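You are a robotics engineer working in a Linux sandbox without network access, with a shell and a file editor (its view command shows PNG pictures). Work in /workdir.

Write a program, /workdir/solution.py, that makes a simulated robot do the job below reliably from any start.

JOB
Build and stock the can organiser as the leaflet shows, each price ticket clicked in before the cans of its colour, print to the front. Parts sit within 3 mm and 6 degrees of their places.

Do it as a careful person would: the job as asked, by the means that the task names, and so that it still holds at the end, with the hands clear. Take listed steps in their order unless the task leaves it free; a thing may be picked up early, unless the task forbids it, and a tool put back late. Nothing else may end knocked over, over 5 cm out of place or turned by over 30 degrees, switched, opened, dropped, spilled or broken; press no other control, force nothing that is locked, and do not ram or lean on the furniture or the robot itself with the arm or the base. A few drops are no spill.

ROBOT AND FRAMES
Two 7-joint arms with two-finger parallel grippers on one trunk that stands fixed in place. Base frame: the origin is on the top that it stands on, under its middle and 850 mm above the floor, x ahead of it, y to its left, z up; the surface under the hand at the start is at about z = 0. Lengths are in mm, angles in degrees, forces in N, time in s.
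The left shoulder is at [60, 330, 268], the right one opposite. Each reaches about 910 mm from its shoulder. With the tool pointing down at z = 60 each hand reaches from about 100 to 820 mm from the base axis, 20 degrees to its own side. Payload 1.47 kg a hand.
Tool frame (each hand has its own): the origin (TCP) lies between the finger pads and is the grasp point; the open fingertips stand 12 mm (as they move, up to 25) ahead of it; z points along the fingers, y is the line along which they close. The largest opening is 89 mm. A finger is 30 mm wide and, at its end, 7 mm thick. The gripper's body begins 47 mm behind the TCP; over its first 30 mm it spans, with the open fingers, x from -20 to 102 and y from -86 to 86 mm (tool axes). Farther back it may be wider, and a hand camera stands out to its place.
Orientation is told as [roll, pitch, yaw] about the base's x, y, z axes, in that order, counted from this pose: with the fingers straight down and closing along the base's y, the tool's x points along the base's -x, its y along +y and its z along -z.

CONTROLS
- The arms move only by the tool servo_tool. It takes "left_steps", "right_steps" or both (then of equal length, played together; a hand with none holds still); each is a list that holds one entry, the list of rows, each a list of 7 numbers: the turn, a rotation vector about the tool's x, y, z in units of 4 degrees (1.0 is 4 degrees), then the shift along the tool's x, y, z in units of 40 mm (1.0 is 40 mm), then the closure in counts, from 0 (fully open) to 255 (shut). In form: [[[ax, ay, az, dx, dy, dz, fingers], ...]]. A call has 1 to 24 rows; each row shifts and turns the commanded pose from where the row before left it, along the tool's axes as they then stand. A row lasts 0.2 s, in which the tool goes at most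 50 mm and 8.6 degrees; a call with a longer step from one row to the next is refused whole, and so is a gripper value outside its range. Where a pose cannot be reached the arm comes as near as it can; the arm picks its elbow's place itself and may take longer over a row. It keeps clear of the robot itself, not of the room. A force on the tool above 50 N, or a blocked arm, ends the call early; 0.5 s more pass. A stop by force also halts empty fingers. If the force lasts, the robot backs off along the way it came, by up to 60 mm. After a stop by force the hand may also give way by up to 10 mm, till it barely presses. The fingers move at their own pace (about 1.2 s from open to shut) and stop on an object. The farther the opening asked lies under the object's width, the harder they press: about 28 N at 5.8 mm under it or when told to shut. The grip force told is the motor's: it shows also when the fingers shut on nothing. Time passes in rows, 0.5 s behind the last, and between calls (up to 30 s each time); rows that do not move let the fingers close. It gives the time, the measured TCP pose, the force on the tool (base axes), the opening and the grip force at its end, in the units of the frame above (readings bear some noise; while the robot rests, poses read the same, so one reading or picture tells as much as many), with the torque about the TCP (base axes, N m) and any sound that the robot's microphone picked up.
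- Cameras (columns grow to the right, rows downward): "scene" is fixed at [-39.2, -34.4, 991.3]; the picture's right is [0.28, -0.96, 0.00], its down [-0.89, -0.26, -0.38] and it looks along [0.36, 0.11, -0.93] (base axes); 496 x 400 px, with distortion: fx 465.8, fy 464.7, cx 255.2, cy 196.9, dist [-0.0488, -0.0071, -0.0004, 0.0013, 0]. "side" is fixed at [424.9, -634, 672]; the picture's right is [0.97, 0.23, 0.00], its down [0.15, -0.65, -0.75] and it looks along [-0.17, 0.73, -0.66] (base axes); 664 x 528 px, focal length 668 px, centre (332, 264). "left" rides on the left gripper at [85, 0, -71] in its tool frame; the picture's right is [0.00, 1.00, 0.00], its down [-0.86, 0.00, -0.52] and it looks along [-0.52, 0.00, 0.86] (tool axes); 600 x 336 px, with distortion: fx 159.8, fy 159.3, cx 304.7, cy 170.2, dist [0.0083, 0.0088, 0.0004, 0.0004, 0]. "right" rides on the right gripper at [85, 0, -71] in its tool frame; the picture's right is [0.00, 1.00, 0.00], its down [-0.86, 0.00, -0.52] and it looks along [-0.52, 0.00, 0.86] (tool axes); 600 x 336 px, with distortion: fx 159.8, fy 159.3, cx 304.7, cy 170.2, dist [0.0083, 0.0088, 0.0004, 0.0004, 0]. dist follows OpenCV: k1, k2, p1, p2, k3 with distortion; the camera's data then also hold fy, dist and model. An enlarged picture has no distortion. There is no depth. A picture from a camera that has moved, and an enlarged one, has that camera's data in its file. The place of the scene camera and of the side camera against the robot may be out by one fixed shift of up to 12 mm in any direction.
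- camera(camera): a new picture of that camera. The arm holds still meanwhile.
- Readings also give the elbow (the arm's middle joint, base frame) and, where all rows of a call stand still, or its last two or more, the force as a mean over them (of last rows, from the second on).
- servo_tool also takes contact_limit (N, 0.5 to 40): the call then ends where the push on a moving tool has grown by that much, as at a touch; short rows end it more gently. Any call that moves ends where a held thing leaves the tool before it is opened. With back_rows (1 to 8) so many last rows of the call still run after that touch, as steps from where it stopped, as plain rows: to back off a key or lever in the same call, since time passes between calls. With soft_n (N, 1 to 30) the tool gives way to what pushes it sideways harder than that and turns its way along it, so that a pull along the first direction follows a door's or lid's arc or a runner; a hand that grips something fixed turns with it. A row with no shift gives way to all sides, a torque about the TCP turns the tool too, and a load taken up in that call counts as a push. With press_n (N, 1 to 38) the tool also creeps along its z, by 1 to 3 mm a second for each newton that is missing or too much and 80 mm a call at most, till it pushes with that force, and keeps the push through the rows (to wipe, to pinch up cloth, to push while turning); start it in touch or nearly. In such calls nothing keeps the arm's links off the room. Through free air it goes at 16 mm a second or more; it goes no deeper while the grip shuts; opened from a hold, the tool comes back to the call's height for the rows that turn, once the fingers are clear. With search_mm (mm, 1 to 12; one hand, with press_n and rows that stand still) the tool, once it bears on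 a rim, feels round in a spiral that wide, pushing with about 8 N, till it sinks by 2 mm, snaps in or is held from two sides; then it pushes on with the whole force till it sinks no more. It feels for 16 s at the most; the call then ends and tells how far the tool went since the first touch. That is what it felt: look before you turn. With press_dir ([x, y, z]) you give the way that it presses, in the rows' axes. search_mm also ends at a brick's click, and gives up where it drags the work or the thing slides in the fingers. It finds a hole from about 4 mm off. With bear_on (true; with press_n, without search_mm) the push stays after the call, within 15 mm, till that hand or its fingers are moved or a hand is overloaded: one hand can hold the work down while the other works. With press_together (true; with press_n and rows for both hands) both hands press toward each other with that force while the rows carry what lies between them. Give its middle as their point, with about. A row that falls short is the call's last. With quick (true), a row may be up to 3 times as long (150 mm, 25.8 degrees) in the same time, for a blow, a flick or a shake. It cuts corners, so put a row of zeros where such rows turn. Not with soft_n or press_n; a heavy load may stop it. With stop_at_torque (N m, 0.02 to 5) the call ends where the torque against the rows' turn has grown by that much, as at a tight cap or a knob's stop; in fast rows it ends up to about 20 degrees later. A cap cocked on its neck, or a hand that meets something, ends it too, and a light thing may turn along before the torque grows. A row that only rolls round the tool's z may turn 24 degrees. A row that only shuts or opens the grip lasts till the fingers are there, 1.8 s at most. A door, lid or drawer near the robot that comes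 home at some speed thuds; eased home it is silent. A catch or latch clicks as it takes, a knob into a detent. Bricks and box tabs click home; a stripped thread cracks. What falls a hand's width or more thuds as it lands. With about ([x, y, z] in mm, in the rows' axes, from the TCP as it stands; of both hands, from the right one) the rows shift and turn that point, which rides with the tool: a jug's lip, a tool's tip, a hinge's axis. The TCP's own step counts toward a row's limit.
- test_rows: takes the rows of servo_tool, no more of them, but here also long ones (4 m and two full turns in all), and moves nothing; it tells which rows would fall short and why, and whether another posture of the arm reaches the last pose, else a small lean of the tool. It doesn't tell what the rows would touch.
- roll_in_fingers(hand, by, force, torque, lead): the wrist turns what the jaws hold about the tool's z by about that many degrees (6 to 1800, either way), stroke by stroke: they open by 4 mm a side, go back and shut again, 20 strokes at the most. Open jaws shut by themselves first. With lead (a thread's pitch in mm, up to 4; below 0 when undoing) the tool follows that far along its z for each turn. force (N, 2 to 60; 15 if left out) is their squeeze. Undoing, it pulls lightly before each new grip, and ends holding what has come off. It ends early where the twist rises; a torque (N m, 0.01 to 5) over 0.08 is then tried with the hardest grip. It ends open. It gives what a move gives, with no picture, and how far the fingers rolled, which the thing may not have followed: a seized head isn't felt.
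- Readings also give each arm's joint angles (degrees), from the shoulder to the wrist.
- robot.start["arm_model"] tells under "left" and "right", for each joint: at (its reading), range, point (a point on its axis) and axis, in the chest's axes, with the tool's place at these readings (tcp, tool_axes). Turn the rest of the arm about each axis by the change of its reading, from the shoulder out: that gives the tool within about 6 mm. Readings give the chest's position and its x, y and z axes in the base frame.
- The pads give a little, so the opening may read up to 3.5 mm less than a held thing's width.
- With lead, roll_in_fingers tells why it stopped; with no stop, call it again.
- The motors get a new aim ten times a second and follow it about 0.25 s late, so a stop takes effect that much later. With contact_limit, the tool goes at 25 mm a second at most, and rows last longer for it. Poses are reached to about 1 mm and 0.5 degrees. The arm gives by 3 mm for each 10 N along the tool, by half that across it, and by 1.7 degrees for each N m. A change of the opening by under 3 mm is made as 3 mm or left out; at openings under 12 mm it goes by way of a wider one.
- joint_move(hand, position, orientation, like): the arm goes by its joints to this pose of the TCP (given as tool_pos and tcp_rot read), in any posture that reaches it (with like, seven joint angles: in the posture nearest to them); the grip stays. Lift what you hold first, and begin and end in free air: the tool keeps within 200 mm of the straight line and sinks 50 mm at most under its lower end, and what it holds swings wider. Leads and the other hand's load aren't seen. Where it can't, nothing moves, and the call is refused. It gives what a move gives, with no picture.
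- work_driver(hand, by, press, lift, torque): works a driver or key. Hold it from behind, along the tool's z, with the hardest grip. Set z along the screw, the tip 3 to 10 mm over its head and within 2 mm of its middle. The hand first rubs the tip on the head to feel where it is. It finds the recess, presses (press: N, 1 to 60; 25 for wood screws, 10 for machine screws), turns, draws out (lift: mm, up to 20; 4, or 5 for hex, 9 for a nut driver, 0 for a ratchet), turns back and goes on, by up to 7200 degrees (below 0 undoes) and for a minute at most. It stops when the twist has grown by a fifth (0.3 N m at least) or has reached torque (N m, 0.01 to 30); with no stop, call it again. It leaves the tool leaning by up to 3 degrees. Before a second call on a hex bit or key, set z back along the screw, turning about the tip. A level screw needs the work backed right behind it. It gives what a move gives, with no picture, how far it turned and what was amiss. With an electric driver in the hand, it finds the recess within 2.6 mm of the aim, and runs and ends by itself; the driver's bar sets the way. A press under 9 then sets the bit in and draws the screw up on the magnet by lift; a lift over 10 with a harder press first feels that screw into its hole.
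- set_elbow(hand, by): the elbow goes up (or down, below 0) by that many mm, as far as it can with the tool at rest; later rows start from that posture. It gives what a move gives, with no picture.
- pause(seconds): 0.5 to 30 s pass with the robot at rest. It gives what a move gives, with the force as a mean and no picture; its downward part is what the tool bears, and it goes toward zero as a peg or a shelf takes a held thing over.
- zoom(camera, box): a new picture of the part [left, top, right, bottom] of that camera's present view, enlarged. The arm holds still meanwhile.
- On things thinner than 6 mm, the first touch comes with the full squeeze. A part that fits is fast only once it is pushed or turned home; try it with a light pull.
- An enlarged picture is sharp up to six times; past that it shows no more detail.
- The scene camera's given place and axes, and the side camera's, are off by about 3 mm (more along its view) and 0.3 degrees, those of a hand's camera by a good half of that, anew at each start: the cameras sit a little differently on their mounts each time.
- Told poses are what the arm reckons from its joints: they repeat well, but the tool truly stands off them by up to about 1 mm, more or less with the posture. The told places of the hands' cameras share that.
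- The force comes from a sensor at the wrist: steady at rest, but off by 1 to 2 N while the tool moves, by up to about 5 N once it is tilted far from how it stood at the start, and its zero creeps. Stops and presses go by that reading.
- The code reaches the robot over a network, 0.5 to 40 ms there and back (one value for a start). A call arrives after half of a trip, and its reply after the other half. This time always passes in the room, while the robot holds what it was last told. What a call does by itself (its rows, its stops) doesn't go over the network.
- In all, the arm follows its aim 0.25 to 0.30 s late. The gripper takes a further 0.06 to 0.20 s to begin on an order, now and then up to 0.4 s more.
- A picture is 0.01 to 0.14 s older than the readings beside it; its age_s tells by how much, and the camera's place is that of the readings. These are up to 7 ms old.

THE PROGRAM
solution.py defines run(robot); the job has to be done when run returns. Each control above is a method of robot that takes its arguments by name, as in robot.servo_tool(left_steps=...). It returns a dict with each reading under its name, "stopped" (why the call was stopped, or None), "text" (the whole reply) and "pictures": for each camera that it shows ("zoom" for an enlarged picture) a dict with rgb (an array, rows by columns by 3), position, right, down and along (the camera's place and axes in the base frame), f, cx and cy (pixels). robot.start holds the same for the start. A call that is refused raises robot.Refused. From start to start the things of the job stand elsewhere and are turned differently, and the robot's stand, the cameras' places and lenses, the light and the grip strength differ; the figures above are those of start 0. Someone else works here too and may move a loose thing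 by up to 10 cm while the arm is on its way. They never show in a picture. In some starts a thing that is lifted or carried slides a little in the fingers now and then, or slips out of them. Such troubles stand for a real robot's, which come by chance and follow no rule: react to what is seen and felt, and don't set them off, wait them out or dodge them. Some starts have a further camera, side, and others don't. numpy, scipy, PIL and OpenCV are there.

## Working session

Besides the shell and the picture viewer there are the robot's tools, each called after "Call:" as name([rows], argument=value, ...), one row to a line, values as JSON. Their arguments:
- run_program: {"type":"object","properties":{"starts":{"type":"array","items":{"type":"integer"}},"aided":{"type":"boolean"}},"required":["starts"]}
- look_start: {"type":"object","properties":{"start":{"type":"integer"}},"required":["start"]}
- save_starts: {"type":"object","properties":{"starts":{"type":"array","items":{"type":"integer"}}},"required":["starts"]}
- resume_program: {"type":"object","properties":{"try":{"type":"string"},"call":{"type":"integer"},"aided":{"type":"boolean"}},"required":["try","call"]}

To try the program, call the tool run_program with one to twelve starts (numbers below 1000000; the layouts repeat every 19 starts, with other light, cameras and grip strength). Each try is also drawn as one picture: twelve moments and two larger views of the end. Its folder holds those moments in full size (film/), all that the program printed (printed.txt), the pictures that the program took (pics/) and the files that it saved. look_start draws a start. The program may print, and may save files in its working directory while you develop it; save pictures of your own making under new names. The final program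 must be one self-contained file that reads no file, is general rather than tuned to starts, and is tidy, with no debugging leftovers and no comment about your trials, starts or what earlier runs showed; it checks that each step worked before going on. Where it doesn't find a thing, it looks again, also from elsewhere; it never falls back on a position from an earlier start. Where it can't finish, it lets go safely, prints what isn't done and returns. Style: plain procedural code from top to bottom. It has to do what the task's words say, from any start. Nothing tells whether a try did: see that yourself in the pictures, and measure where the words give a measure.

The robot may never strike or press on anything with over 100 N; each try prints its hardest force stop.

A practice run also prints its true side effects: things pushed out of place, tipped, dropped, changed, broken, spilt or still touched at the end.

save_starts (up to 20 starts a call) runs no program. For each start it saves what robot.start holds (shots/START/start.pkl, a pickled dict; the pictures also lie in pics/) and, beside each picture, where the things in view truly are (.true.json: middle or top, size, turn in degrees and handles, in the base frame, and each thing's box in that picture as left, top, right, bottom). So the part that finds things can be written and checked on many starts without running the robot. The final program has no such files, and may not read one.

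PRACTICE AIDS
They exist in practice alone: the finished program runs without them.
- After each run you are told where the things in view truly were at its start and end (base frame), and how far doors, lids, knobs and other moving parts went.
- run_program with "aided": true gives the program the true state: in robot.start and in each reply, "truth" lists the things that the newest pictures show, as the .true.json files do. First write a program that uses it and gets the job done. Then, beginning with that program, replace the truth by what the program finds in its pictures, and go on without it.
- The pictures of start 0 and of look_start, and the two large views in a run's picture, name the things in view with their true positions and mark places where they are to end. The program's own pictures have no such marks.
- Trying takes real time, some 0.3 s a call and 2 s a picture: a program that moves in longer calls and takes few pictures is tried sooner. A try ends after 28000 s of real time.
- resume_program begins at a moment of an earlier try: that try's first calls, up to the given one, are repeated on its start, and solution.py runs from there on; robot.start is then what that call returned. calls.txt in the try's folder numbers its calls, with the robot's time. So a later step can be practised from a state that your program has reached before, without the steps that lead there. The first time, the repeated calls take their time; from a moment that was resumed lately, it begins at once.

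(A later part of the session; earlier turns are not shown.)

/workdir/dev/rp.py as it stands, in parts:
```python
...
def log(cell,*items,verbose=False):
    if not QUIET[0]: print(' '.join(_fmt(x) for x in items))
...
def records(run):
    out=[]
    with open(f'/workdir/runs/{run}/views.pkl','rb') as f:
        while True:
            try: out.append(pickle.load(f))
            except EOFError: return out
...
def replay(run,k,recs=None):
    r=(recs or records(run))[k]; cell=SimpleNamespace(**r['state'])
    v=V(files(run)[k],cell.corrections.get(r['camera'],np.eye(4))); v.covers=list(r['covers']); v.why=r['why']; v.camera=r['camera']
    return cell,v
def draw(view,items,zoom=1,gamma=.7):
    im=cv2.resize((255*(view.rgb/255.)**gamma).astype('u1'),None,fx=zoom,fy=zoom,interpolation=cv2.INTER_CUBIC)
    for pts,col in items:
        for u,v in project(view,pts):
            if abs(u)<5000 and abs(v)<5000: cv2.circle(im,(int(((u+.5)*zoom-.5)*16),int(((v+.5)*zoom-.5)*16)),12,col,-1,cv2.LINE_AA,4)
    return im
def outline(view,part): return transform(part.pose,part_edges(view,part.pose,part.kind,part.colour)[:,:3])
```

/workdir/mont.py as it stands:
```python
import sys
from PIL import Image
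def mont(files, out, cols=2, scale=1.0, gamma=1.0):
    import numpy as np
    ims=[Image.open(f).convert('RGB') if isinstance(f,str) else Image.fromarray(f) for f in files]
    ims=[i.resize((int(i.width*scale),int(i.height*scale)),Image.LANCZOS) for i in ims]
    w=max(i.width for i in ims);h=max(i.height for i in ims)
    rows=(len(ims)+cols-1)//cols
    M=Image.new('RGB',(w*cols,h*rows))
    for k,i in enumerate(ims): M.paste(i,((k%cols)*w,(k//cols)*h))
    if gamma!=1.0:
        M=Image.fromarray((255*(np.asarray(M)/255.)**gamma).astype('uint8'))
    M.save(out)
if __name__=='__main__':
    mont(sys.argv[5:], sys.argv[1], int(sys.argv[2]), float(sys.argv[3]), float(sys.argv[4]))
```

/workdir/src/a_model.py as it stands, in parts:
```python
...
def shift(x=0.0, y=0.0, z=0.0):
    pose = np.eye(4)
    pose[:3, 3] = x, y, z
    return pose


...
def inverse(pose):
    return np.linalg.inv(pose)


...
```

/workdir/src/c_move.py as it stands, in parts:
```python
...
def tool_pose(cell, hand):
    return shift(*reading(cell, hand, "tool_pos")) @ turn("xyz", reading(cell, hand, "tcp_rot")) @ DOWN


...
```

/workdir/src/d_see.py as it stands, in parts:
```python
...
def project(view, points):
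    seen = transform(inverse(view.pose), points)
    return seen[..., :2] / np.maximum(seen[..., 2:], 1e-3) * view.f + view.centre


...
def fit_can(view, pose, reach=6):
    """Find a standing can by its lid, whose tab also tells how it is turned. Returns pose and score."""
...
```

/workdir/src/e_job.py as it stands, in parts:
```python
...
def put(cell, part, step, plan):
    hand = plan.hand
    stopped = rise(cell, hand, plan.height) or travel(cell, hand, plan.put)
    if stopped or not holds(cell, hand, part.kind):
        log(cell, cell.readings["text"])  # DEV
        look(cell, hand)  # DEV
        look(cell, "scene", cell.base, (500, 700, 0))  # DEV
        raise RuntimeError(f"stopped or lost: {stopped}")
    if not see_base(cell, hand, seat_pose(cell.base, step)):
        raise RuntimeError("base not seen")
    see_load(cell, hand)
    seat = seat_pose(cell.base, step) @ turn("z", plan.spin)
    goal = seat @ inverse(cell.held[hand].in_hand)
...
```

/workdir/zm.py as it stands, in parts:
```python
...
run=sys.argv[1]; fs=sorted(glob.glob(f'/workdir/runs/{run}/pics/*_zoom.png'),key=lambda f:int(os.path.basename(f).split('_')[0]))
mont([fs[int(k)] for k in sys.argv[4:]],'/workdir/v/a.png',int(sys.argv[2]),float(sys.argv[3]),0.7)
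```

Call:
run_program(starts=[0], aided=true)

```text
start 0: the program ran to its end; ended at 656 s after 506 calls; force stops 0; side effects: none; picture: runs/016_start0/film.png
truly, at the start (base frame, mm): organiser base middle [287.0, 57.0, 9.0], turned -89.0 degrees; lane divider middle [355.0, 391.0, 39.0], turned 0.0 degrees; lane divider middle [355.0, 335.0, 39.0], turned 0.0 degrees; lane divider middle [355.0, 279.0, 39.0], turned 0.0 degrees; lane divider middle [355.0, 223.0, 39.0], turned 0.0 degrees; low stop middle [205.0, 379.0, 31.0], turned -90.0 degrees; low stop middle [205.0, 307.0, 31.0], turned -90.0 degrees; low stop middle [205.0, 235.0, 31.0], turned -90.0 degrees; tall stop middle [250.0, 379.0, 49.0], turned -90.0 degrees; tall stop middle [250.0, 307.0, 49.0], turned -90.0 degrees; tall stop middle [250.0, 235.0, 49.0], turned -90.0 degrees; stout can middle [285.0, -274.0, 72.0], turned 4.0 degrees; stout can middle [375.0, -124.0, 72.0], turned -21.0 degrees; pale ale can middle [276.0, -130.0, 72.0], turned 29.0 degrees; pale ale can middle [380.0, -196.0, 72.0], turned 4.0 degrees; pilsner can middle [280.0, -202.0, 72.0], turned 54.0 degrees
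truly, at the end (base frame, mm): organiser base middle [287.0, 57.0, 9.0], turned -89.0 degrees; lane divider middle [296.0, -42.0, 41.0], turned -180.0 degrees; lane divider middle [294.0, 24.0, 41.0], turned 1.0 degrees; lane divider middle [295.0, 90.0, 41.0], turned 0.0 degrees; lane divider middle [293.0, 156.0, 41.0], turned 1.0 degrees; low stop middle [233.0, -9.0, 33.0], turned 91.0 degrees; low stop middle [233.0, 57.0, 33.0], turned -90.0 degrees; low stop middle [232.0, 123.0, 33.0], turned -90.0 degrees; tall stop middle [349.0, 58.0, 51.0], turned -89.0 degrees; tall stop middle [352.0, -8.0, 51.0], turned -90.0 degrees; tall stop middle [351.0, 124.0, 51.0], turned -89.0 degrees; stout can middle [319.0, 124.0, 74.0], turned 2.0 degrees; stout can middle [266.0, 124.0, 74.0], turned 1.0 degrees; pale ale can middle [265.0, 57.0, 74.0], turned 2.0 degrees; pale ale can middle [319.0, 58.0, 74.0], turned 2.0 degrees; pilsner can middle [265.0, -11.0, 74.0], turned 0.0 degrees
```

```bash
cd /workdir; cut -c1-170 runs/016_start0/log.txt | grep -v "~" | tail -n +6 | head -150
```

```text
  23 #20 v5   confirm can None <280.6 -201.7 16.0|52.0> 0.45 blue (-0.20 -0.07 0.54 86)
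  24 #22 v6   confirm can None <284.9 -272.7 16.0|3.0> 0.44 black (-0.01 0.01 0.35 121)
  25 #24 v7   confirm can None <375.2 -124.3 16.0|-21.0> 0.41 black (-0.00 0.07 0.23 123)
  27 #26 v8   confirm can None <275.8 -129.8 16.0|29.0> 0.48 orange (0.01 0.22 0.85 60)
  28 #28 v9   confirm can None <228.6 -363.3 16.0|63.0> 0.16 None (-0.01 -0.00 0.94 130)
  29 #30 v10   confirm can None <338.2 -189.0 16.0|-106.0> 0.17 black (-0.01 0.00 0.56 112)
  31 #32 v11   confirm can None <447.1 -31.3 16.0|-96.0> 0.24 None (-0.02 0.02 0.94 135)
  32 #34 v12   confirm can None <383.1 -266.5 16.0|30.0> 0.32 blue (-0.32 -0.09 0.40 128)
  33 #36 v13   confirm can None <305.5 -324.9 16.0|-26.0> 0.15 None (-0.01 -0.00 0.87 88)
  35 #38 v14   confirm can None <452.1 -113.0 16.0|-127.0> 0.33 black (-0.02 0.02 0.51 131)
  36 #40 v15   confirm ticket orange <205.1 -278.9 16.0|-86.7> 0.73 orange (0.43 0.94)
  37 #42 v16   confirm ticket blue <196.4 -135.0 16.0|-86.6> 0.71 blue (-0.32 0.68)
  39 #44 v17   confirm ticket black <209.3 -350.8 16.0|-86.7> 0.00 black (-0.00 1.2)
  40 #46 v18   confirm ticket black <200.9 -208.3 16.0|-87.0> 0.50 black (0.01 0.44)
  41 #48 v19   confirm ticket black <201.0 -208.3 16.0|-87.1> 0.52 black (0.01 0.43)
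  42 #50 v20   confirm ticket black <192.1 -63.2 16.0|-86.6> 0.00 black (0.01 1.8)
  43 #52 v21   confirm ticket black <211.5 -267.0 16.0|-86.8> 0.40 black (0.01 0.29)
  48 #57 v23   confirm can None <380.1 -195.5 16.0|4.0> 0.42 orange (0.08 0.20 0.92 60)
  50 #59 v24   confirm ticket black <209.3 -350.8 16.0|-86.7> 0.00 black (0.00 1.3)
  51 #61 v25   confirm ticket black <200.7 -207.4 16.0|-86.6> 0.83 black (0.01 0.29)
  60 #68 v26 calibration view left <286.1 58.4 17.5|0.2> 0.91
  65 #72 v27 calibration view left <286.3 56.3 17.2|0.2> 0.83
  65 #72 v27 correction (-1.6 -0.41 0.47) 0.22
  65 #72 v27 0 tall stop red right lean 15 spin 0.00 cost 10.7
  82 #84 v28   seen <250.6 379.3 15.5|-90.2> moved (0.07 0.04) 1.0 true tall sto d(-0.59 -0.24 0.97) yaw -90.0 tilt 0
  96 #94 v30   load (0.87 -0.00 7.2) -3.9 0.94 true tall sto d(-0.52 -1.3 0.65) yaw -90.0 tilt 0
 100 #96 v30   down 0.63 (-0.40 -0.50 0.50) {}
 104 #100 v31   check (0.49 0.22 6.0) 0.96
 104 #100 v31 1 tall stop red right lean 0 spin 0.00 cost 3.4
 109 #105 v32   seen <250.6 307.0 15.7|-90.1> moved (0.06 0.02) 0.98 true tall sto d(-0.70 0.01 0.80) yaw -90.0 tilt 0
 122 #115 v34   load (-6.5 -0.00 3.2) 5.1 0.95 true tall sto d(0.33 -0.27 0.80) yaw -90.0 tilt 0
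 126 #117 v34   down 0.04 (-1.8 0.30 3.8) {}
 130 #121 v35   check (2.8 26.5 50.0) 0.50
 130 #121 v35 2 tall stop red right lean 0 spin 0.00 cost 1.5
 135 #126 v36   seen <250.5 234.5 15.6|-90.0> moved (0.45 0.10) 1.0 true tall sto d(-0.54 0.07 0.94) yaw -90.0 tilt 0
 146 #135 v38   load (-15.1 0.00 6.3) 14.1 0.72 true tall sto d(-0.37 -0.30 -0.20) yaw -90.0 tilt 0
 149 #137 v38   down 0.05 (-1.2 -2.3 5.0) {}
 153 #141 v39   check (1.3 19.4 75.6) 0.56
 153 #141 v39 3 low stop green right lean 15 spin 180.0 cost 8.9
 158 #146 v40   seen <205.5 379.2 16.6|-90.0> moved (0.05 0.05) 1.0 true low stop d(-0.51 -0.23 -0.56) yaw -90.0 tilt 0
 172 #156 v42   load (-2.8 -0.00 5.0) 0.20 0.94 true low stop d(-0.66 0.09 -1.5) yaw 91.0 tilt 0
 174 #158 v42   down 11.2 (-0.40 0.20 0.00) {}
 177 #159 v42 STOP servo_tool stopped in row 2 (right hand): it sank and bears again, or is held from two sides; the commanded pose is now the measured one
 177 #159 v42    pressed {'press_n': 12, 'search_mm': 4} (233.6 -6.6 54.8) (-0.40 -0.40 0.50) {}
 180 #163 v43   check (-0.14 -2.9 23.6) 0.83
 180 #163 v43 4 low stop green right lean 0 spin 0.00 cost 5.1
 187 #169 v44   seen <205.1 307.2 16.1|-90.0> moved (0.10 0.13) 1.0 true low stop d(-0.14 -0.14 -0.14) yaw -90.0 tilt 0
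 200 #179 v46   load (-0.62 0.00 1.4) -1.0 0.85 true low stop d(0.30 0.14 0.30) yaw -90.0 tilt 0
 203 #181 v46   down 0.71 (-0.20 -0.10 0.60) {}
 207 #185 v47   check (-0.17 1.8 -1.0) 0.96
 207 #185 v47 5 low stop green right lean 0 spin 0.00 cost 1.8
 212 #190 v48   seen <204.9 235.0 16.0|-89.9> moved (0.07 0.23) 1.0 true low stop d(0.02 0.06 0.05) yaw -90.0 tilt 0
 223 #199 v50   load (-4.1 0.00 7.5) 0.94 0.93 true low stop d(0.16 -0.10 -0.70) yaw -90.0 tilt 0
 226 #201 v50   down 1.2 (-0.30 0.10 0.60) {}
 230 #205 v51   check (-0.06 -2.2 8.3) 0.96
 230 #205 v51 6 divider white left lean 0 spin -180.0 cost 10.0
 248 #216 v52   seen <355.1 391.1 15.1|-0.3> moved (0.09 0.01) 1.0 true lane div d(-0.14 -0.14 1.4) yaw 0.0 tilt 0
 261 #227 v54   load (1.2 0.00 -3.9) -1.0 0.80 true lane div d(-0.10 -0.15 1.6) yaw -180.0 tilt 0
 264 #229 v54   down -0.53 (0.20 0.90 1.9) {}
 268 #233 v55   check (-0.73 -0.17 16.1) 0.83
 268 #233 v55 7 divider white left lean 0 spin 0.00 cost 6.9
 275 #239 v56   seen <354.9 335.2 15.2|-0.4> moved (0.10 0.06) 1.0 true lane div d(0.01 -0.17 1.3) yaw 0.0 tilt 0
 287 #249 v58   load (1.5 -0.00 1.2) -1.6 0.86 true lane div d(0.25 -0.50 1.2) yaw 0.0 tilt 0
 291 #251 v58   down 0.11 (-0.70 0.60 1.1) {}
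 295 #255 v59   check (0.38 0.23 0.47) 1.0
 295 #255 v59 8 divider white left lean 0 spin 0.00 cost 6.8
 304 #261 v60   seen <355.4 278.4 14.8|-0.3> moved (0.06 0.00) 0.99 true lane div d(-0.41 0.59 1.7) yaw 0.0 tilt 0
 315 #270 v62   load (1.6 0.00 0.79) -1.8 0.84 true lane div d(0.40 0.40 1.7) yaw 0.0 tilt 0
 319 #272 v62   down -0.10 (-0.60 0.50 0.70) {}
 323 #276 v63   check (-1.1 -0.39 17.0) 0.94
 323 #276 v63 9 divider white left lean 0 spin 0.00 cost 1.0
 327 #281 v64   seen <354.4 222.3 27.8|-0.4> moved (0.05 0.01) 0.85 true lane div d(0.65 0.72 -11.3) yaw 0.0 tilt 0
 337 #290 v66   load (-1.5 0.00 15.6) 0.59 0.80 true lane div d(0.70 -0.25 -11.2) yaw 0.0 tilt 0
 340 #292 v66   down 13.1 (-0.80 0.10 0.30) {}
 345 #293 v66 STOP servo_tool stopped in row 2 (left hand): it sank and bears again, or is held from two sides; the commanded pose is now the measured one
 345 #293 v66    pressed {'press_n': 12, 'search_mm': 4} (291.1 155.7 81.5) (0.30 2.2 0.60) {}
 348 #297 v67   check (-1.9 -0.36 13.4) 0.94
 348 #297 v67 10 can orange left lean 0 spin 0.00 cost 3.6
 356 #303 v68   seen <379.6 -196.8 16.0|2.0> moved (1.4 2.0) 0.79 true pale ale d(-0.11 -0.53 0.50) yaw 4.0 tilt 0
 369 #313 v70   load (-2.7 -0.00 3.5) -0.99 0.00 true pale ale d(0.22 0.93 -0.30) yaw 2.0 tilt 0
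 378 #316 v70   down 1.3 (-0.30 0.20 -1.3) {}
 382 #320 v71   check (0.60 0.90 0.00) 0.25
 382 #320 v71 11 can blue left lean 0 spin 0.00 cost 9.6
 389 #326 v72   seen <385.6 -268.9 16.0|30.0> moved (3.5 0.00) 0.90 true stout ca d(-98.1 -7.5 0.50) yaw 4.0 tilt 0
 402 #336 v74   load (-2.8 -0.00 1.3) 0.40 0.00 true pale ale d(0.00 66.4 -125.3) yaw 2.0 tilt 0
 411 #339 v74   down 0.79 (-0.10 0.50 -1.6) {}
 415 #343 v75   check (1.3 -0.31 -0.00) 0.37
 415 #343 v75 12 can black left lean 0 spin 0.00 cost 5.1
 423 #349 v76   seen <284.4 -274.6 16.0|2.0> moved (2.0 1.0) 0.81 true stout ca d(0.09 -1.3 0.50) yaw 4.0 tilt 0
 437 #359 v78   load (-2.8 -0.00 3.5) -1.1 0.00 true stout ca d(0.20 0.60 -0.20) yaw 2.0 tilt 0
 446 #362 v78   down 1.4 (-0.40 0.40 -1.8) {}
 451 #366 v79   check (1.9 -0.91 0.00) 0.29
 451 #366 v79 13 can orange left lean 0 spin 0.00 cost 4.3
 457 #372 v80   seen <275.9 -131.3 16.0|27.0> moved (1.5 2.0) 0.84 true pale ale d(0.19 -0.23 0.50) yaw 29.0 tilt 0
 471 #381 v82   load (-2.8 -0.00 3.6) -2.6 0.00 true pale ale d(0.69 0.20 -0.60) yaw 2.0 tilt 0
 479 #384 v82   down 1.5 (0.00 0.50 -1.7) {}
 484 #388 v83   check (0.40 -0.60 0.00) 0.24
 484 #388 v83 14 can blue left lean 0 spin 0.00 cost 12.7
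 492 #394 v84   seen <278.5 -202.0 16.0|54.0> moved (2.1 2.0) 0.86 true pilsner  d(-0.61 -0.33 0.50) yaw 54.0 tilt 0
 505 #403 v86   load (-0.92 0.00 2.6) 0.13 0.00 true pilsner  d(1.2 -0.97 -0.60) yaw 0.0 tilt 0
 513 #406 v86   down 1.8 (-0.20 0.60 -1.8) {}
 517 #410 v87   check (-1.9 -0.59 -0.00) 0.29
 517 #410 v87 15 can black left lean 0 spin 0.00 cost 12.2
 524 #415 v88   seen <373.4 -124.8 16.0|-22.0> moved (1.9 1.00) 0.71 true stout ca d(-0.21 0.27 0.50) yaw -21.0 tilt 0
 537 #425 v90   load (-5.4 -0.00 6.4) -10.6 0.00 true stout ca d(2.6 1.8 -0.00) yaw 1.0 tilt 0
 546 #428 v90   down 1.6 (-0.10 0.70 -1.7) {}
 550 #432 v91   check (1.8 -3.0 0.00) 0.26
 550 #432 v91 16 ticket blue left lean 0 spin 0.00 cost 4.0
 556 #437 v92   seen <195.3 -135.2 16.0|-86.6> moved (1.1 0.04) 1.0 true low stop d(37.6 126.0 7.0) yaw 91.0 tilt 0
 556 #437 v92   print True (1.7 0.39)
 568 #446 v94   load (0.40 -0.00 1.7) -1.3 0.85 true pilsner  d(58.1 -1.7 -89.1) yaw 0.0 tilt 0
 572 #448 v94   down 11.7 (-0.10 0.50 0.60) {}
 576 #449 v94 STOP servo_tool stopped in row 2 (left hand): it sank and bears again, or is held from two sides; the commanded pose is now the measured one
 576 #449 v94    pressed {'press_n': 12, 'search_mm': 4} (202.5 -9.3 60.7) (-0.30 -0.10 0.60) {'heard': 'snap'}
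 578 #450 v94    pressed {'press_n': 12} (202.5 -9.4 60.7) (-2.8 5.6 13.6) {'heard': 'snap'}
 580 #451 v94    pressed {'press_n': 20} (202.5 -9.5 60.7) (-3.7 7.8 18.7) {'heard': 'snap'}
 582 #452 v94    pressed {'press_n': 30} (203.5 -9.5 54.7) (-3.1 11.5 27.5) {'heard': 'snap'}
 586 #456 v95   check (-1.5 0.02 2.9) 1.0
 586 #456 v95 17 ticket orange left lean 7 spin 0.00 cost 21.8
 596 #462 v96   seen <204.8 -278.8 16.0|-86.7> moved (0.32 0.02) 1.0 true lane div d(90.9 236.9 15.0) yaw -180.0 tilt 0
 596 #462 v96   print False (0.26 0.35)
 609 #472 v98   load (-3.5 0.00 3.8) 5.9 0.78 true pale ale d(57.7 0.36 -91.0) yaw 2.0 tilt 0
 612 #474 v98   down 2.0 (1.2 -0.20 -2.8) {'heard': 'snap'}
 614 #475 v98    pressed {'press_n': 12} (201.7 56.6 60.2) (-2.2 5.8 11.8) {'heard': 'snap'}
 616 #476 v98    pressed {'press_n': 20} (201.7 56.5 60.1) (-3.6 9.9 20.6) {'heard': 'snap'}
 618 #477 v98    pressed {'press_n': 30} (202.3 56.6 56.2) (-2.0 12.3 28.1) {'heard': 'snap'}
 622 #481 v99   check (0.96 0.04 2.9) 1.0
 622 #481 v99 18 ticket black left lean 0 spin 0.00 cost 12.3
 631 #487 v100   seen <200.0 -207.1 16.0|-86.8> moved (0.76 0.18) 0.92 true lane div d(95.3 165.4 15.0) yaw -180.0 tilt 0
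 631 #487 v100   print True (1.5 0.32)
 643 #497 v102   load (1.7 0.00 1.3) -2.9 1.0 true stout ca d(59.1 0.89 -90.0) yaw 1.0 tilt 0
 647 #499 v102   down 3.0 (-0.80 1.0 2.3) {'heard': 'snap'}
 649 #500 v102    pressed {'press_n': 12} (202.0 122.6 60.7) (-3.2 3.6 9.7) {'heard': 'snap'}
 650 #501 v102    pressed {'press_n': 20} (202.0 122.5 60.6) (-6.3 8.4 21.8) {'heard': 'snap'}
 652 #502 v102    pressed {'press_n': 30} (203.5 122.6 54.8) (-3.8 11.8 27.6) {'heard': 'snap'}
 656 #506 v103   check (4.3 -0.38 4.3) 0.62
 656 #506 v103 end
```

View /workdir/runs/016_start0/film.png

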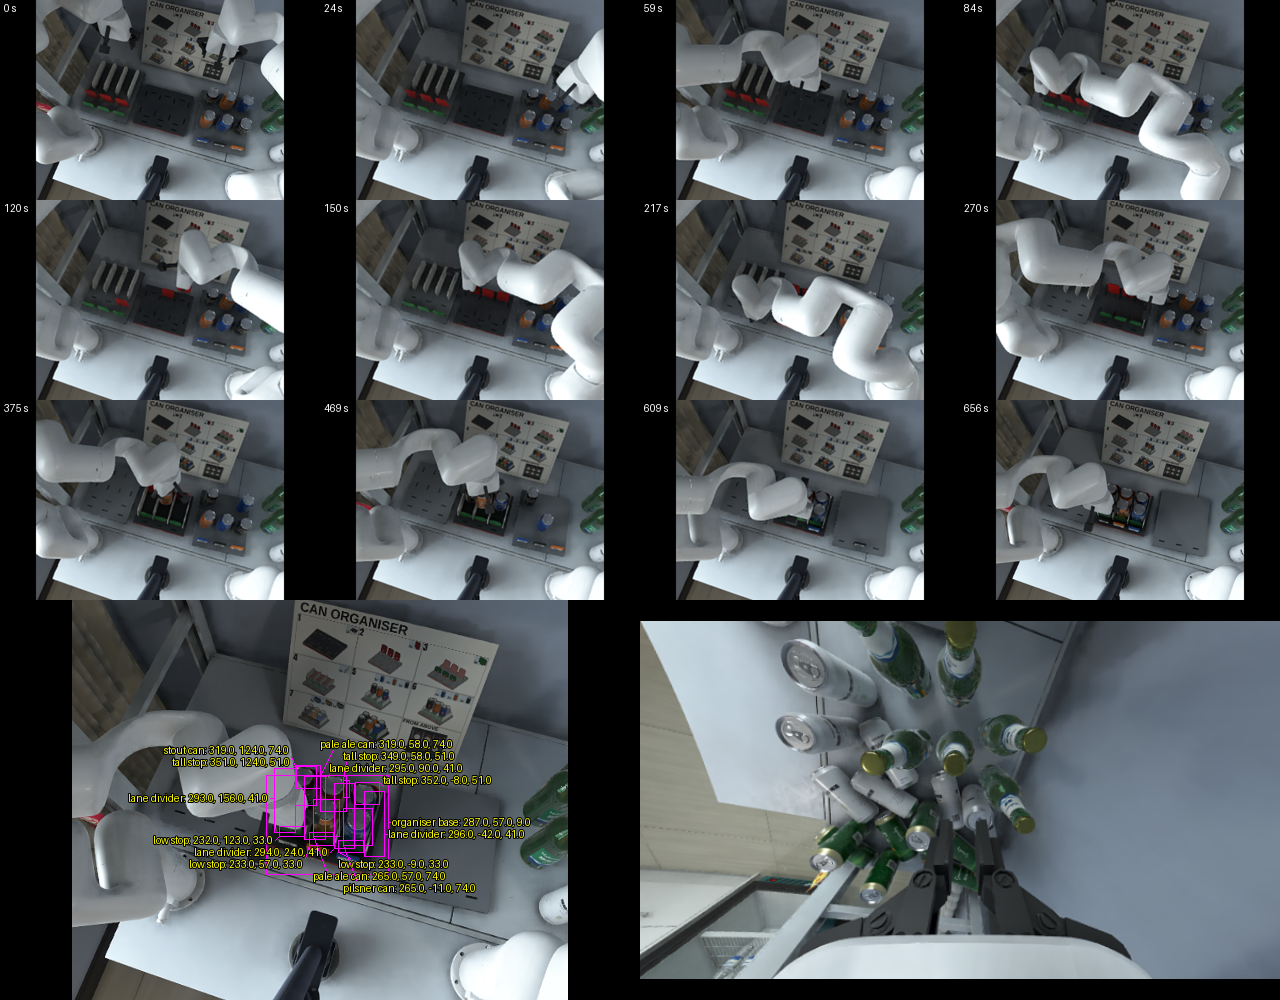

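```bash
cd /workdir && ls -la --time-style=full-iso runs/016_start0/pics | sed -n '4p;$p' | cut -c30-; grep "~" runs/016_start0/log.txt | grep -E "grip|off|seated" | awk '{$1="";$2="";$3="";printf "%s;",$0} /seated/{print ""}' | sed 's/ \+/ /g; s/~//g' | cut -c1-200; grep -A0 -h "heard" runs/016_start0/replies.txt | sort | uniq -c; grep -n -B22 "^heard" runs/016_start0/replies.txt | grep "#" | cut -c1-40
```

```text
69 1970-01-01 00:00:00.000000000 +0000 000_left.json
65 1970-01-01 00:00:00.000000000 +0000 556_zoom.png
  off (-0.15 0.19 -0.29);  grip 4.1 (-0.40 0.10 0.10);  off (-0.35 0.69 -0.37);  seated (0.35 0.19 0.63);
  off (0.06 -1.1 -0.50);  grip 4.1 (-0.10 -0.20 0.00);  off (0.03 0.54 0.44);  seated (-0.17 0.54 0.04);
  off (-0.08 0.12 -0.06);  grip 4.1 (-0.20 0.00 0.10);  off (0.04 0.65 0.55);  seated (0.34 0.25 0.05);
  off (-0.33 0.60 0.88);  grip 4.1 (-0.20 -0.10 0.10);  off (0.30 1.1 0.37);  seated (-0.00 -0.19 1.6);
  off (0.48 -0.44 0.46);  grip 4.1 (-0.10 0.10 0.50);  off (-0.03 0.25 0.21);  seated (-0.13 -0.05 0.71);
  off (0.98 -1.6 -0.35);  grip 4.1 (-0.50 -0.20 -0.10);  off (0.24 0.03 -0.11);  seated (-0.16 0.23 1.2);
  off (-0.36 -0.41 -0.07);  grip 4.1 (0.10 0.30 0.60);  off (-0.28 -0.07 -0.23);  seated (-0.08 0.13 -0.53);
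  off (-0.50 -0.10 0.01);  grip 4.1 (0.10 0.30 0.10);  off (0.36 0.28 -0.09);  seated (-0.24 -0.72 0.11);
  off (0.04 -0.47 1.0);  grip 4.1 (-0.10 1.6 0.40);  off (-0.08 -0.24 -0.00);  seated (0.32 -0.04 -0.10);
  off (-0.58 -0.12 -0.02);  grip 4.1 (-0.20 0.40 0.50);  off (-0.83 0.37 -0.01);  seated (-3.0 -0.43 13.6);
  off (-0.21 0.07 0.80);  grip 52.8 (-0.30 0.80 0.80);  off (-0.46 0.29 0.48);  seated (0.24 -0.01 1.3);
  off (-0.51 0.27 -0.50);  grip 52.8 (0.20 0.80 0.40);  off (0.15 -0.35 0.09);  seated (0.15 -0.35 0.79);
  off (-0.01 0.17 0.00);  grip 52.8 (0.00 1.1 0.60);  off (-0.21 -0.11 -0.26);  seated (0.49 -0.51 1.4);
  off (-0.01 -0.73 1.0);  grip 52.5 (-0.40 0.80 0.40);  off (-0.16 -0.31 -0.08);  seated (0.14 -0.61 1.5);
  off (-0.01 0.37 0.00);  grip 52.5 (0.20 0.40 0.20);  off (0.29 -0.02 0.09);  seated (0.59 -0.62 1.8);
  off (-0.51 0.07 0.40);  grip 52.5 (-0.40 0.40 0.40);  off (0.29 0.04 0.13);  seated (0.69 -0.06 1.6);
  off (0.45 0.53 0.40);  grip 48.1 (-0.10 0.50 0.60);  off (0.83 0.02 0.29);  seated (0.03 -0.28 -4.2);
  off (0.31 -0.13 0.67);  grip 48.1 (-0.60 0.90 0.30);  off (-0.15 -0.85 -0.13);  seated (0.75 -0.55 -2.2);
  off (0.54 0.17 -0.10);  grip 48.1 (0.10 0.50 0.20);  off (0.19 -0.15 0.13);  seated (0.99 -0.05 -4.1);
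      2 --
      3 heard: snap
8186-#474 servo_tool {'left_steps': [[[1
```

```bash
cd /workdir && cat > /tmp/a.py <<'E'
exec(open('/workdir/dev/rp.py').read())
run='016_start0'; R=records(run); ims=[]
for k in (30,38,46,58,70,90,94,98,95,103):
    cell,v=replay(run,k,R); h=v.camera
    p=cell.held[h].part if cell.held[h] else max([p for p in cell.parts if p.step is not None],key=lambda p:p.step)
    o=outline(v,p)
    im=draw(v,[(o,(255,255,0))]); c=project(v,o).mean(0).astype(int)
    x=np.clip(c[0]-140,0,320); ims.append(im[:,x:x+280])
mont(ims,'/workdir/v/a.png',5,1,1)
E
python3 /tmp/a.py
```

```text
(no output)
```

View /workdir/v/a.png

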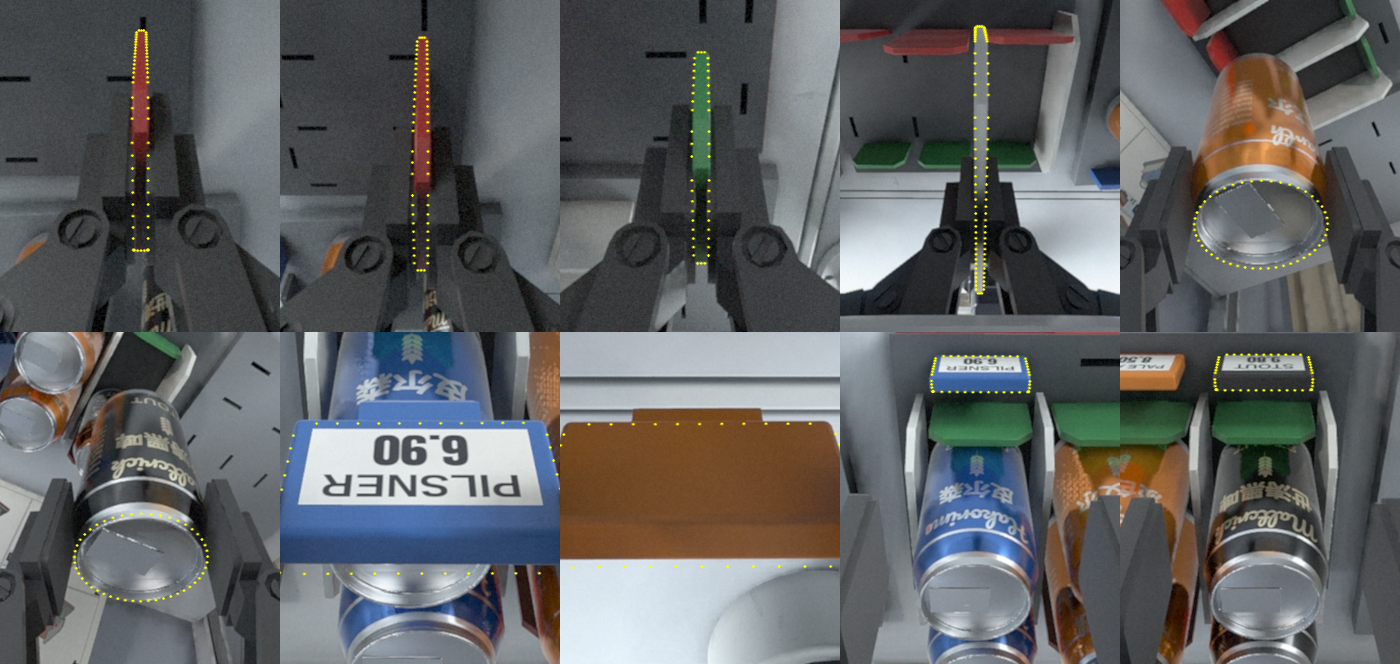

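```bash
cd /workdir && cat > /tmp/a.py <<'E'
exec(open('/workdir/dev/rp.py').read())
run='016_start0'; R=records(run)
for k in (39,67,71,75,79,83,87,91,93,95,97,99,101,103):
    T=R[k]['state']['readings']['truth']; T=T['things'] if isinstance(T,dict) else T
    print(k,R[k]['why'],' '.join('%s(%d,%d)'%(t['name'][:2],*t['centre'][:2]) for t in sorted(T,key=lambda t:(t['name'][:4]=='tall',t['centre'][1]//33,t['centre'][0])) if ('can' in t['name'] or 'tall' in t['name']) and -30<t['centre'][1]<150 and t['centre'][2]<90))
for k in (70,74,78,82,86,90):
    cell,v=replay(run,k,R); h=v.camera; part=cell.held[h].part; tool=tool_pose(cell,h)
    res=[]
    for dz in np.arange(-5,2.1,1):
        p,s=fit_can(v,shift(z=dz)@part.pose); res.append((s,dz,(inverse(tool)@p@shift(z=111))[:3,3]))
    log(0,k,max(res,key=lambda r:r[0]),[r[0] for r in res])
E
python3 /tmp/a.py
```

```text
39 see_base ta(352,-8) ta(349,58) ta(350,124)
67 see_base ta(352,-8) ta(349,58) ta(351,124)
71 see_base pa(319,58) ta(352,-8) ta(349,58) ta(351,124)
75 see_base pa(319,58) ta(352,-8) ta(349,58) ta(351,124)
79 see_base pa(319,58) st(319,124) ta(352,-8) ta(349,58) ta(351,124)
83 see_base pa(265,56) pa(319,58) st(319,124) ta(352,-8) ta(349,58) ta(351,124)
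87 see_base pi(265,-11) pa(265,56) pa(319,58) st(319,124) ta(352,-8) ta(349,58) ta(351,124)
91 see_base pi(265,-11) pa(265,57) pa(319,58) st(266,124) st(319,124) ta(352,-8) ta(349,58) ta(351,124)
93 see_base pi(265,-11) pa(265,57) pa(319,58) st(266,124) st(319,124) ta(352,-8) ta(349,58) ta(351,124)
95 see_base pi(265,-10) pa(265,57) pa(319,58) st(266,124) st(319,124) ta(352,-8) ta(349,58) ta(351,125)
97 see_base pi(265,-10) pa(265,57) pa(319,58) st(266,124) st(319,124) ta(352,-8) ta(349,58) ta(351,125)
99 see_base pi(265,-11) pa(265,57) pa(319,58) st(266,124) st(319,124) ta(352,-8) ta(349,58) ta(351,124)
101 see_base pi(265,-11) pa(265,57) pa(319,58) st(266,124) st(319,124) ta(352,-8) ta(349,58) ta(351,124)
103 see_base pi(265,-11) pa(265,57) pa(319,58) st(266,124) st(319,124) ta(352,-8) ta(349,58) ta(351,124)
70 (0.36 -4.0 (-1.7 -0.56 -0.00)) (0.34 0.36 0.35 0.35 0.33 0.32 0.32 0.33)
74 (0.50 0.00 (0.44 -0.55 -4.0)) (0.42 0.43 0.44 0.46 0.49 0.50 0.50 0.48)
78 (0.35 -2.0 (0.35 -0.20 -2.0)) (0.30 0.33 0.34 0.35 0.35 0.35 0.34 0.33)
82 (0.30 -5.0 (-2.8 0.06 0.99)) (0.30 0.30 0.30 0.28 0.29 0.29 0.30 0.30)
86 (0.44 -5.0 (-2.3 -0.18 1.0)) (0.44 0.43 0.41 0.38 0.36 0.33 0.33 0.33)
90 (0.34 -4.0 (-4.1 -0.08 0.01)) (0.33 0.34 0.33 0.31 0.29 0.27 0.27 0.27)
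```

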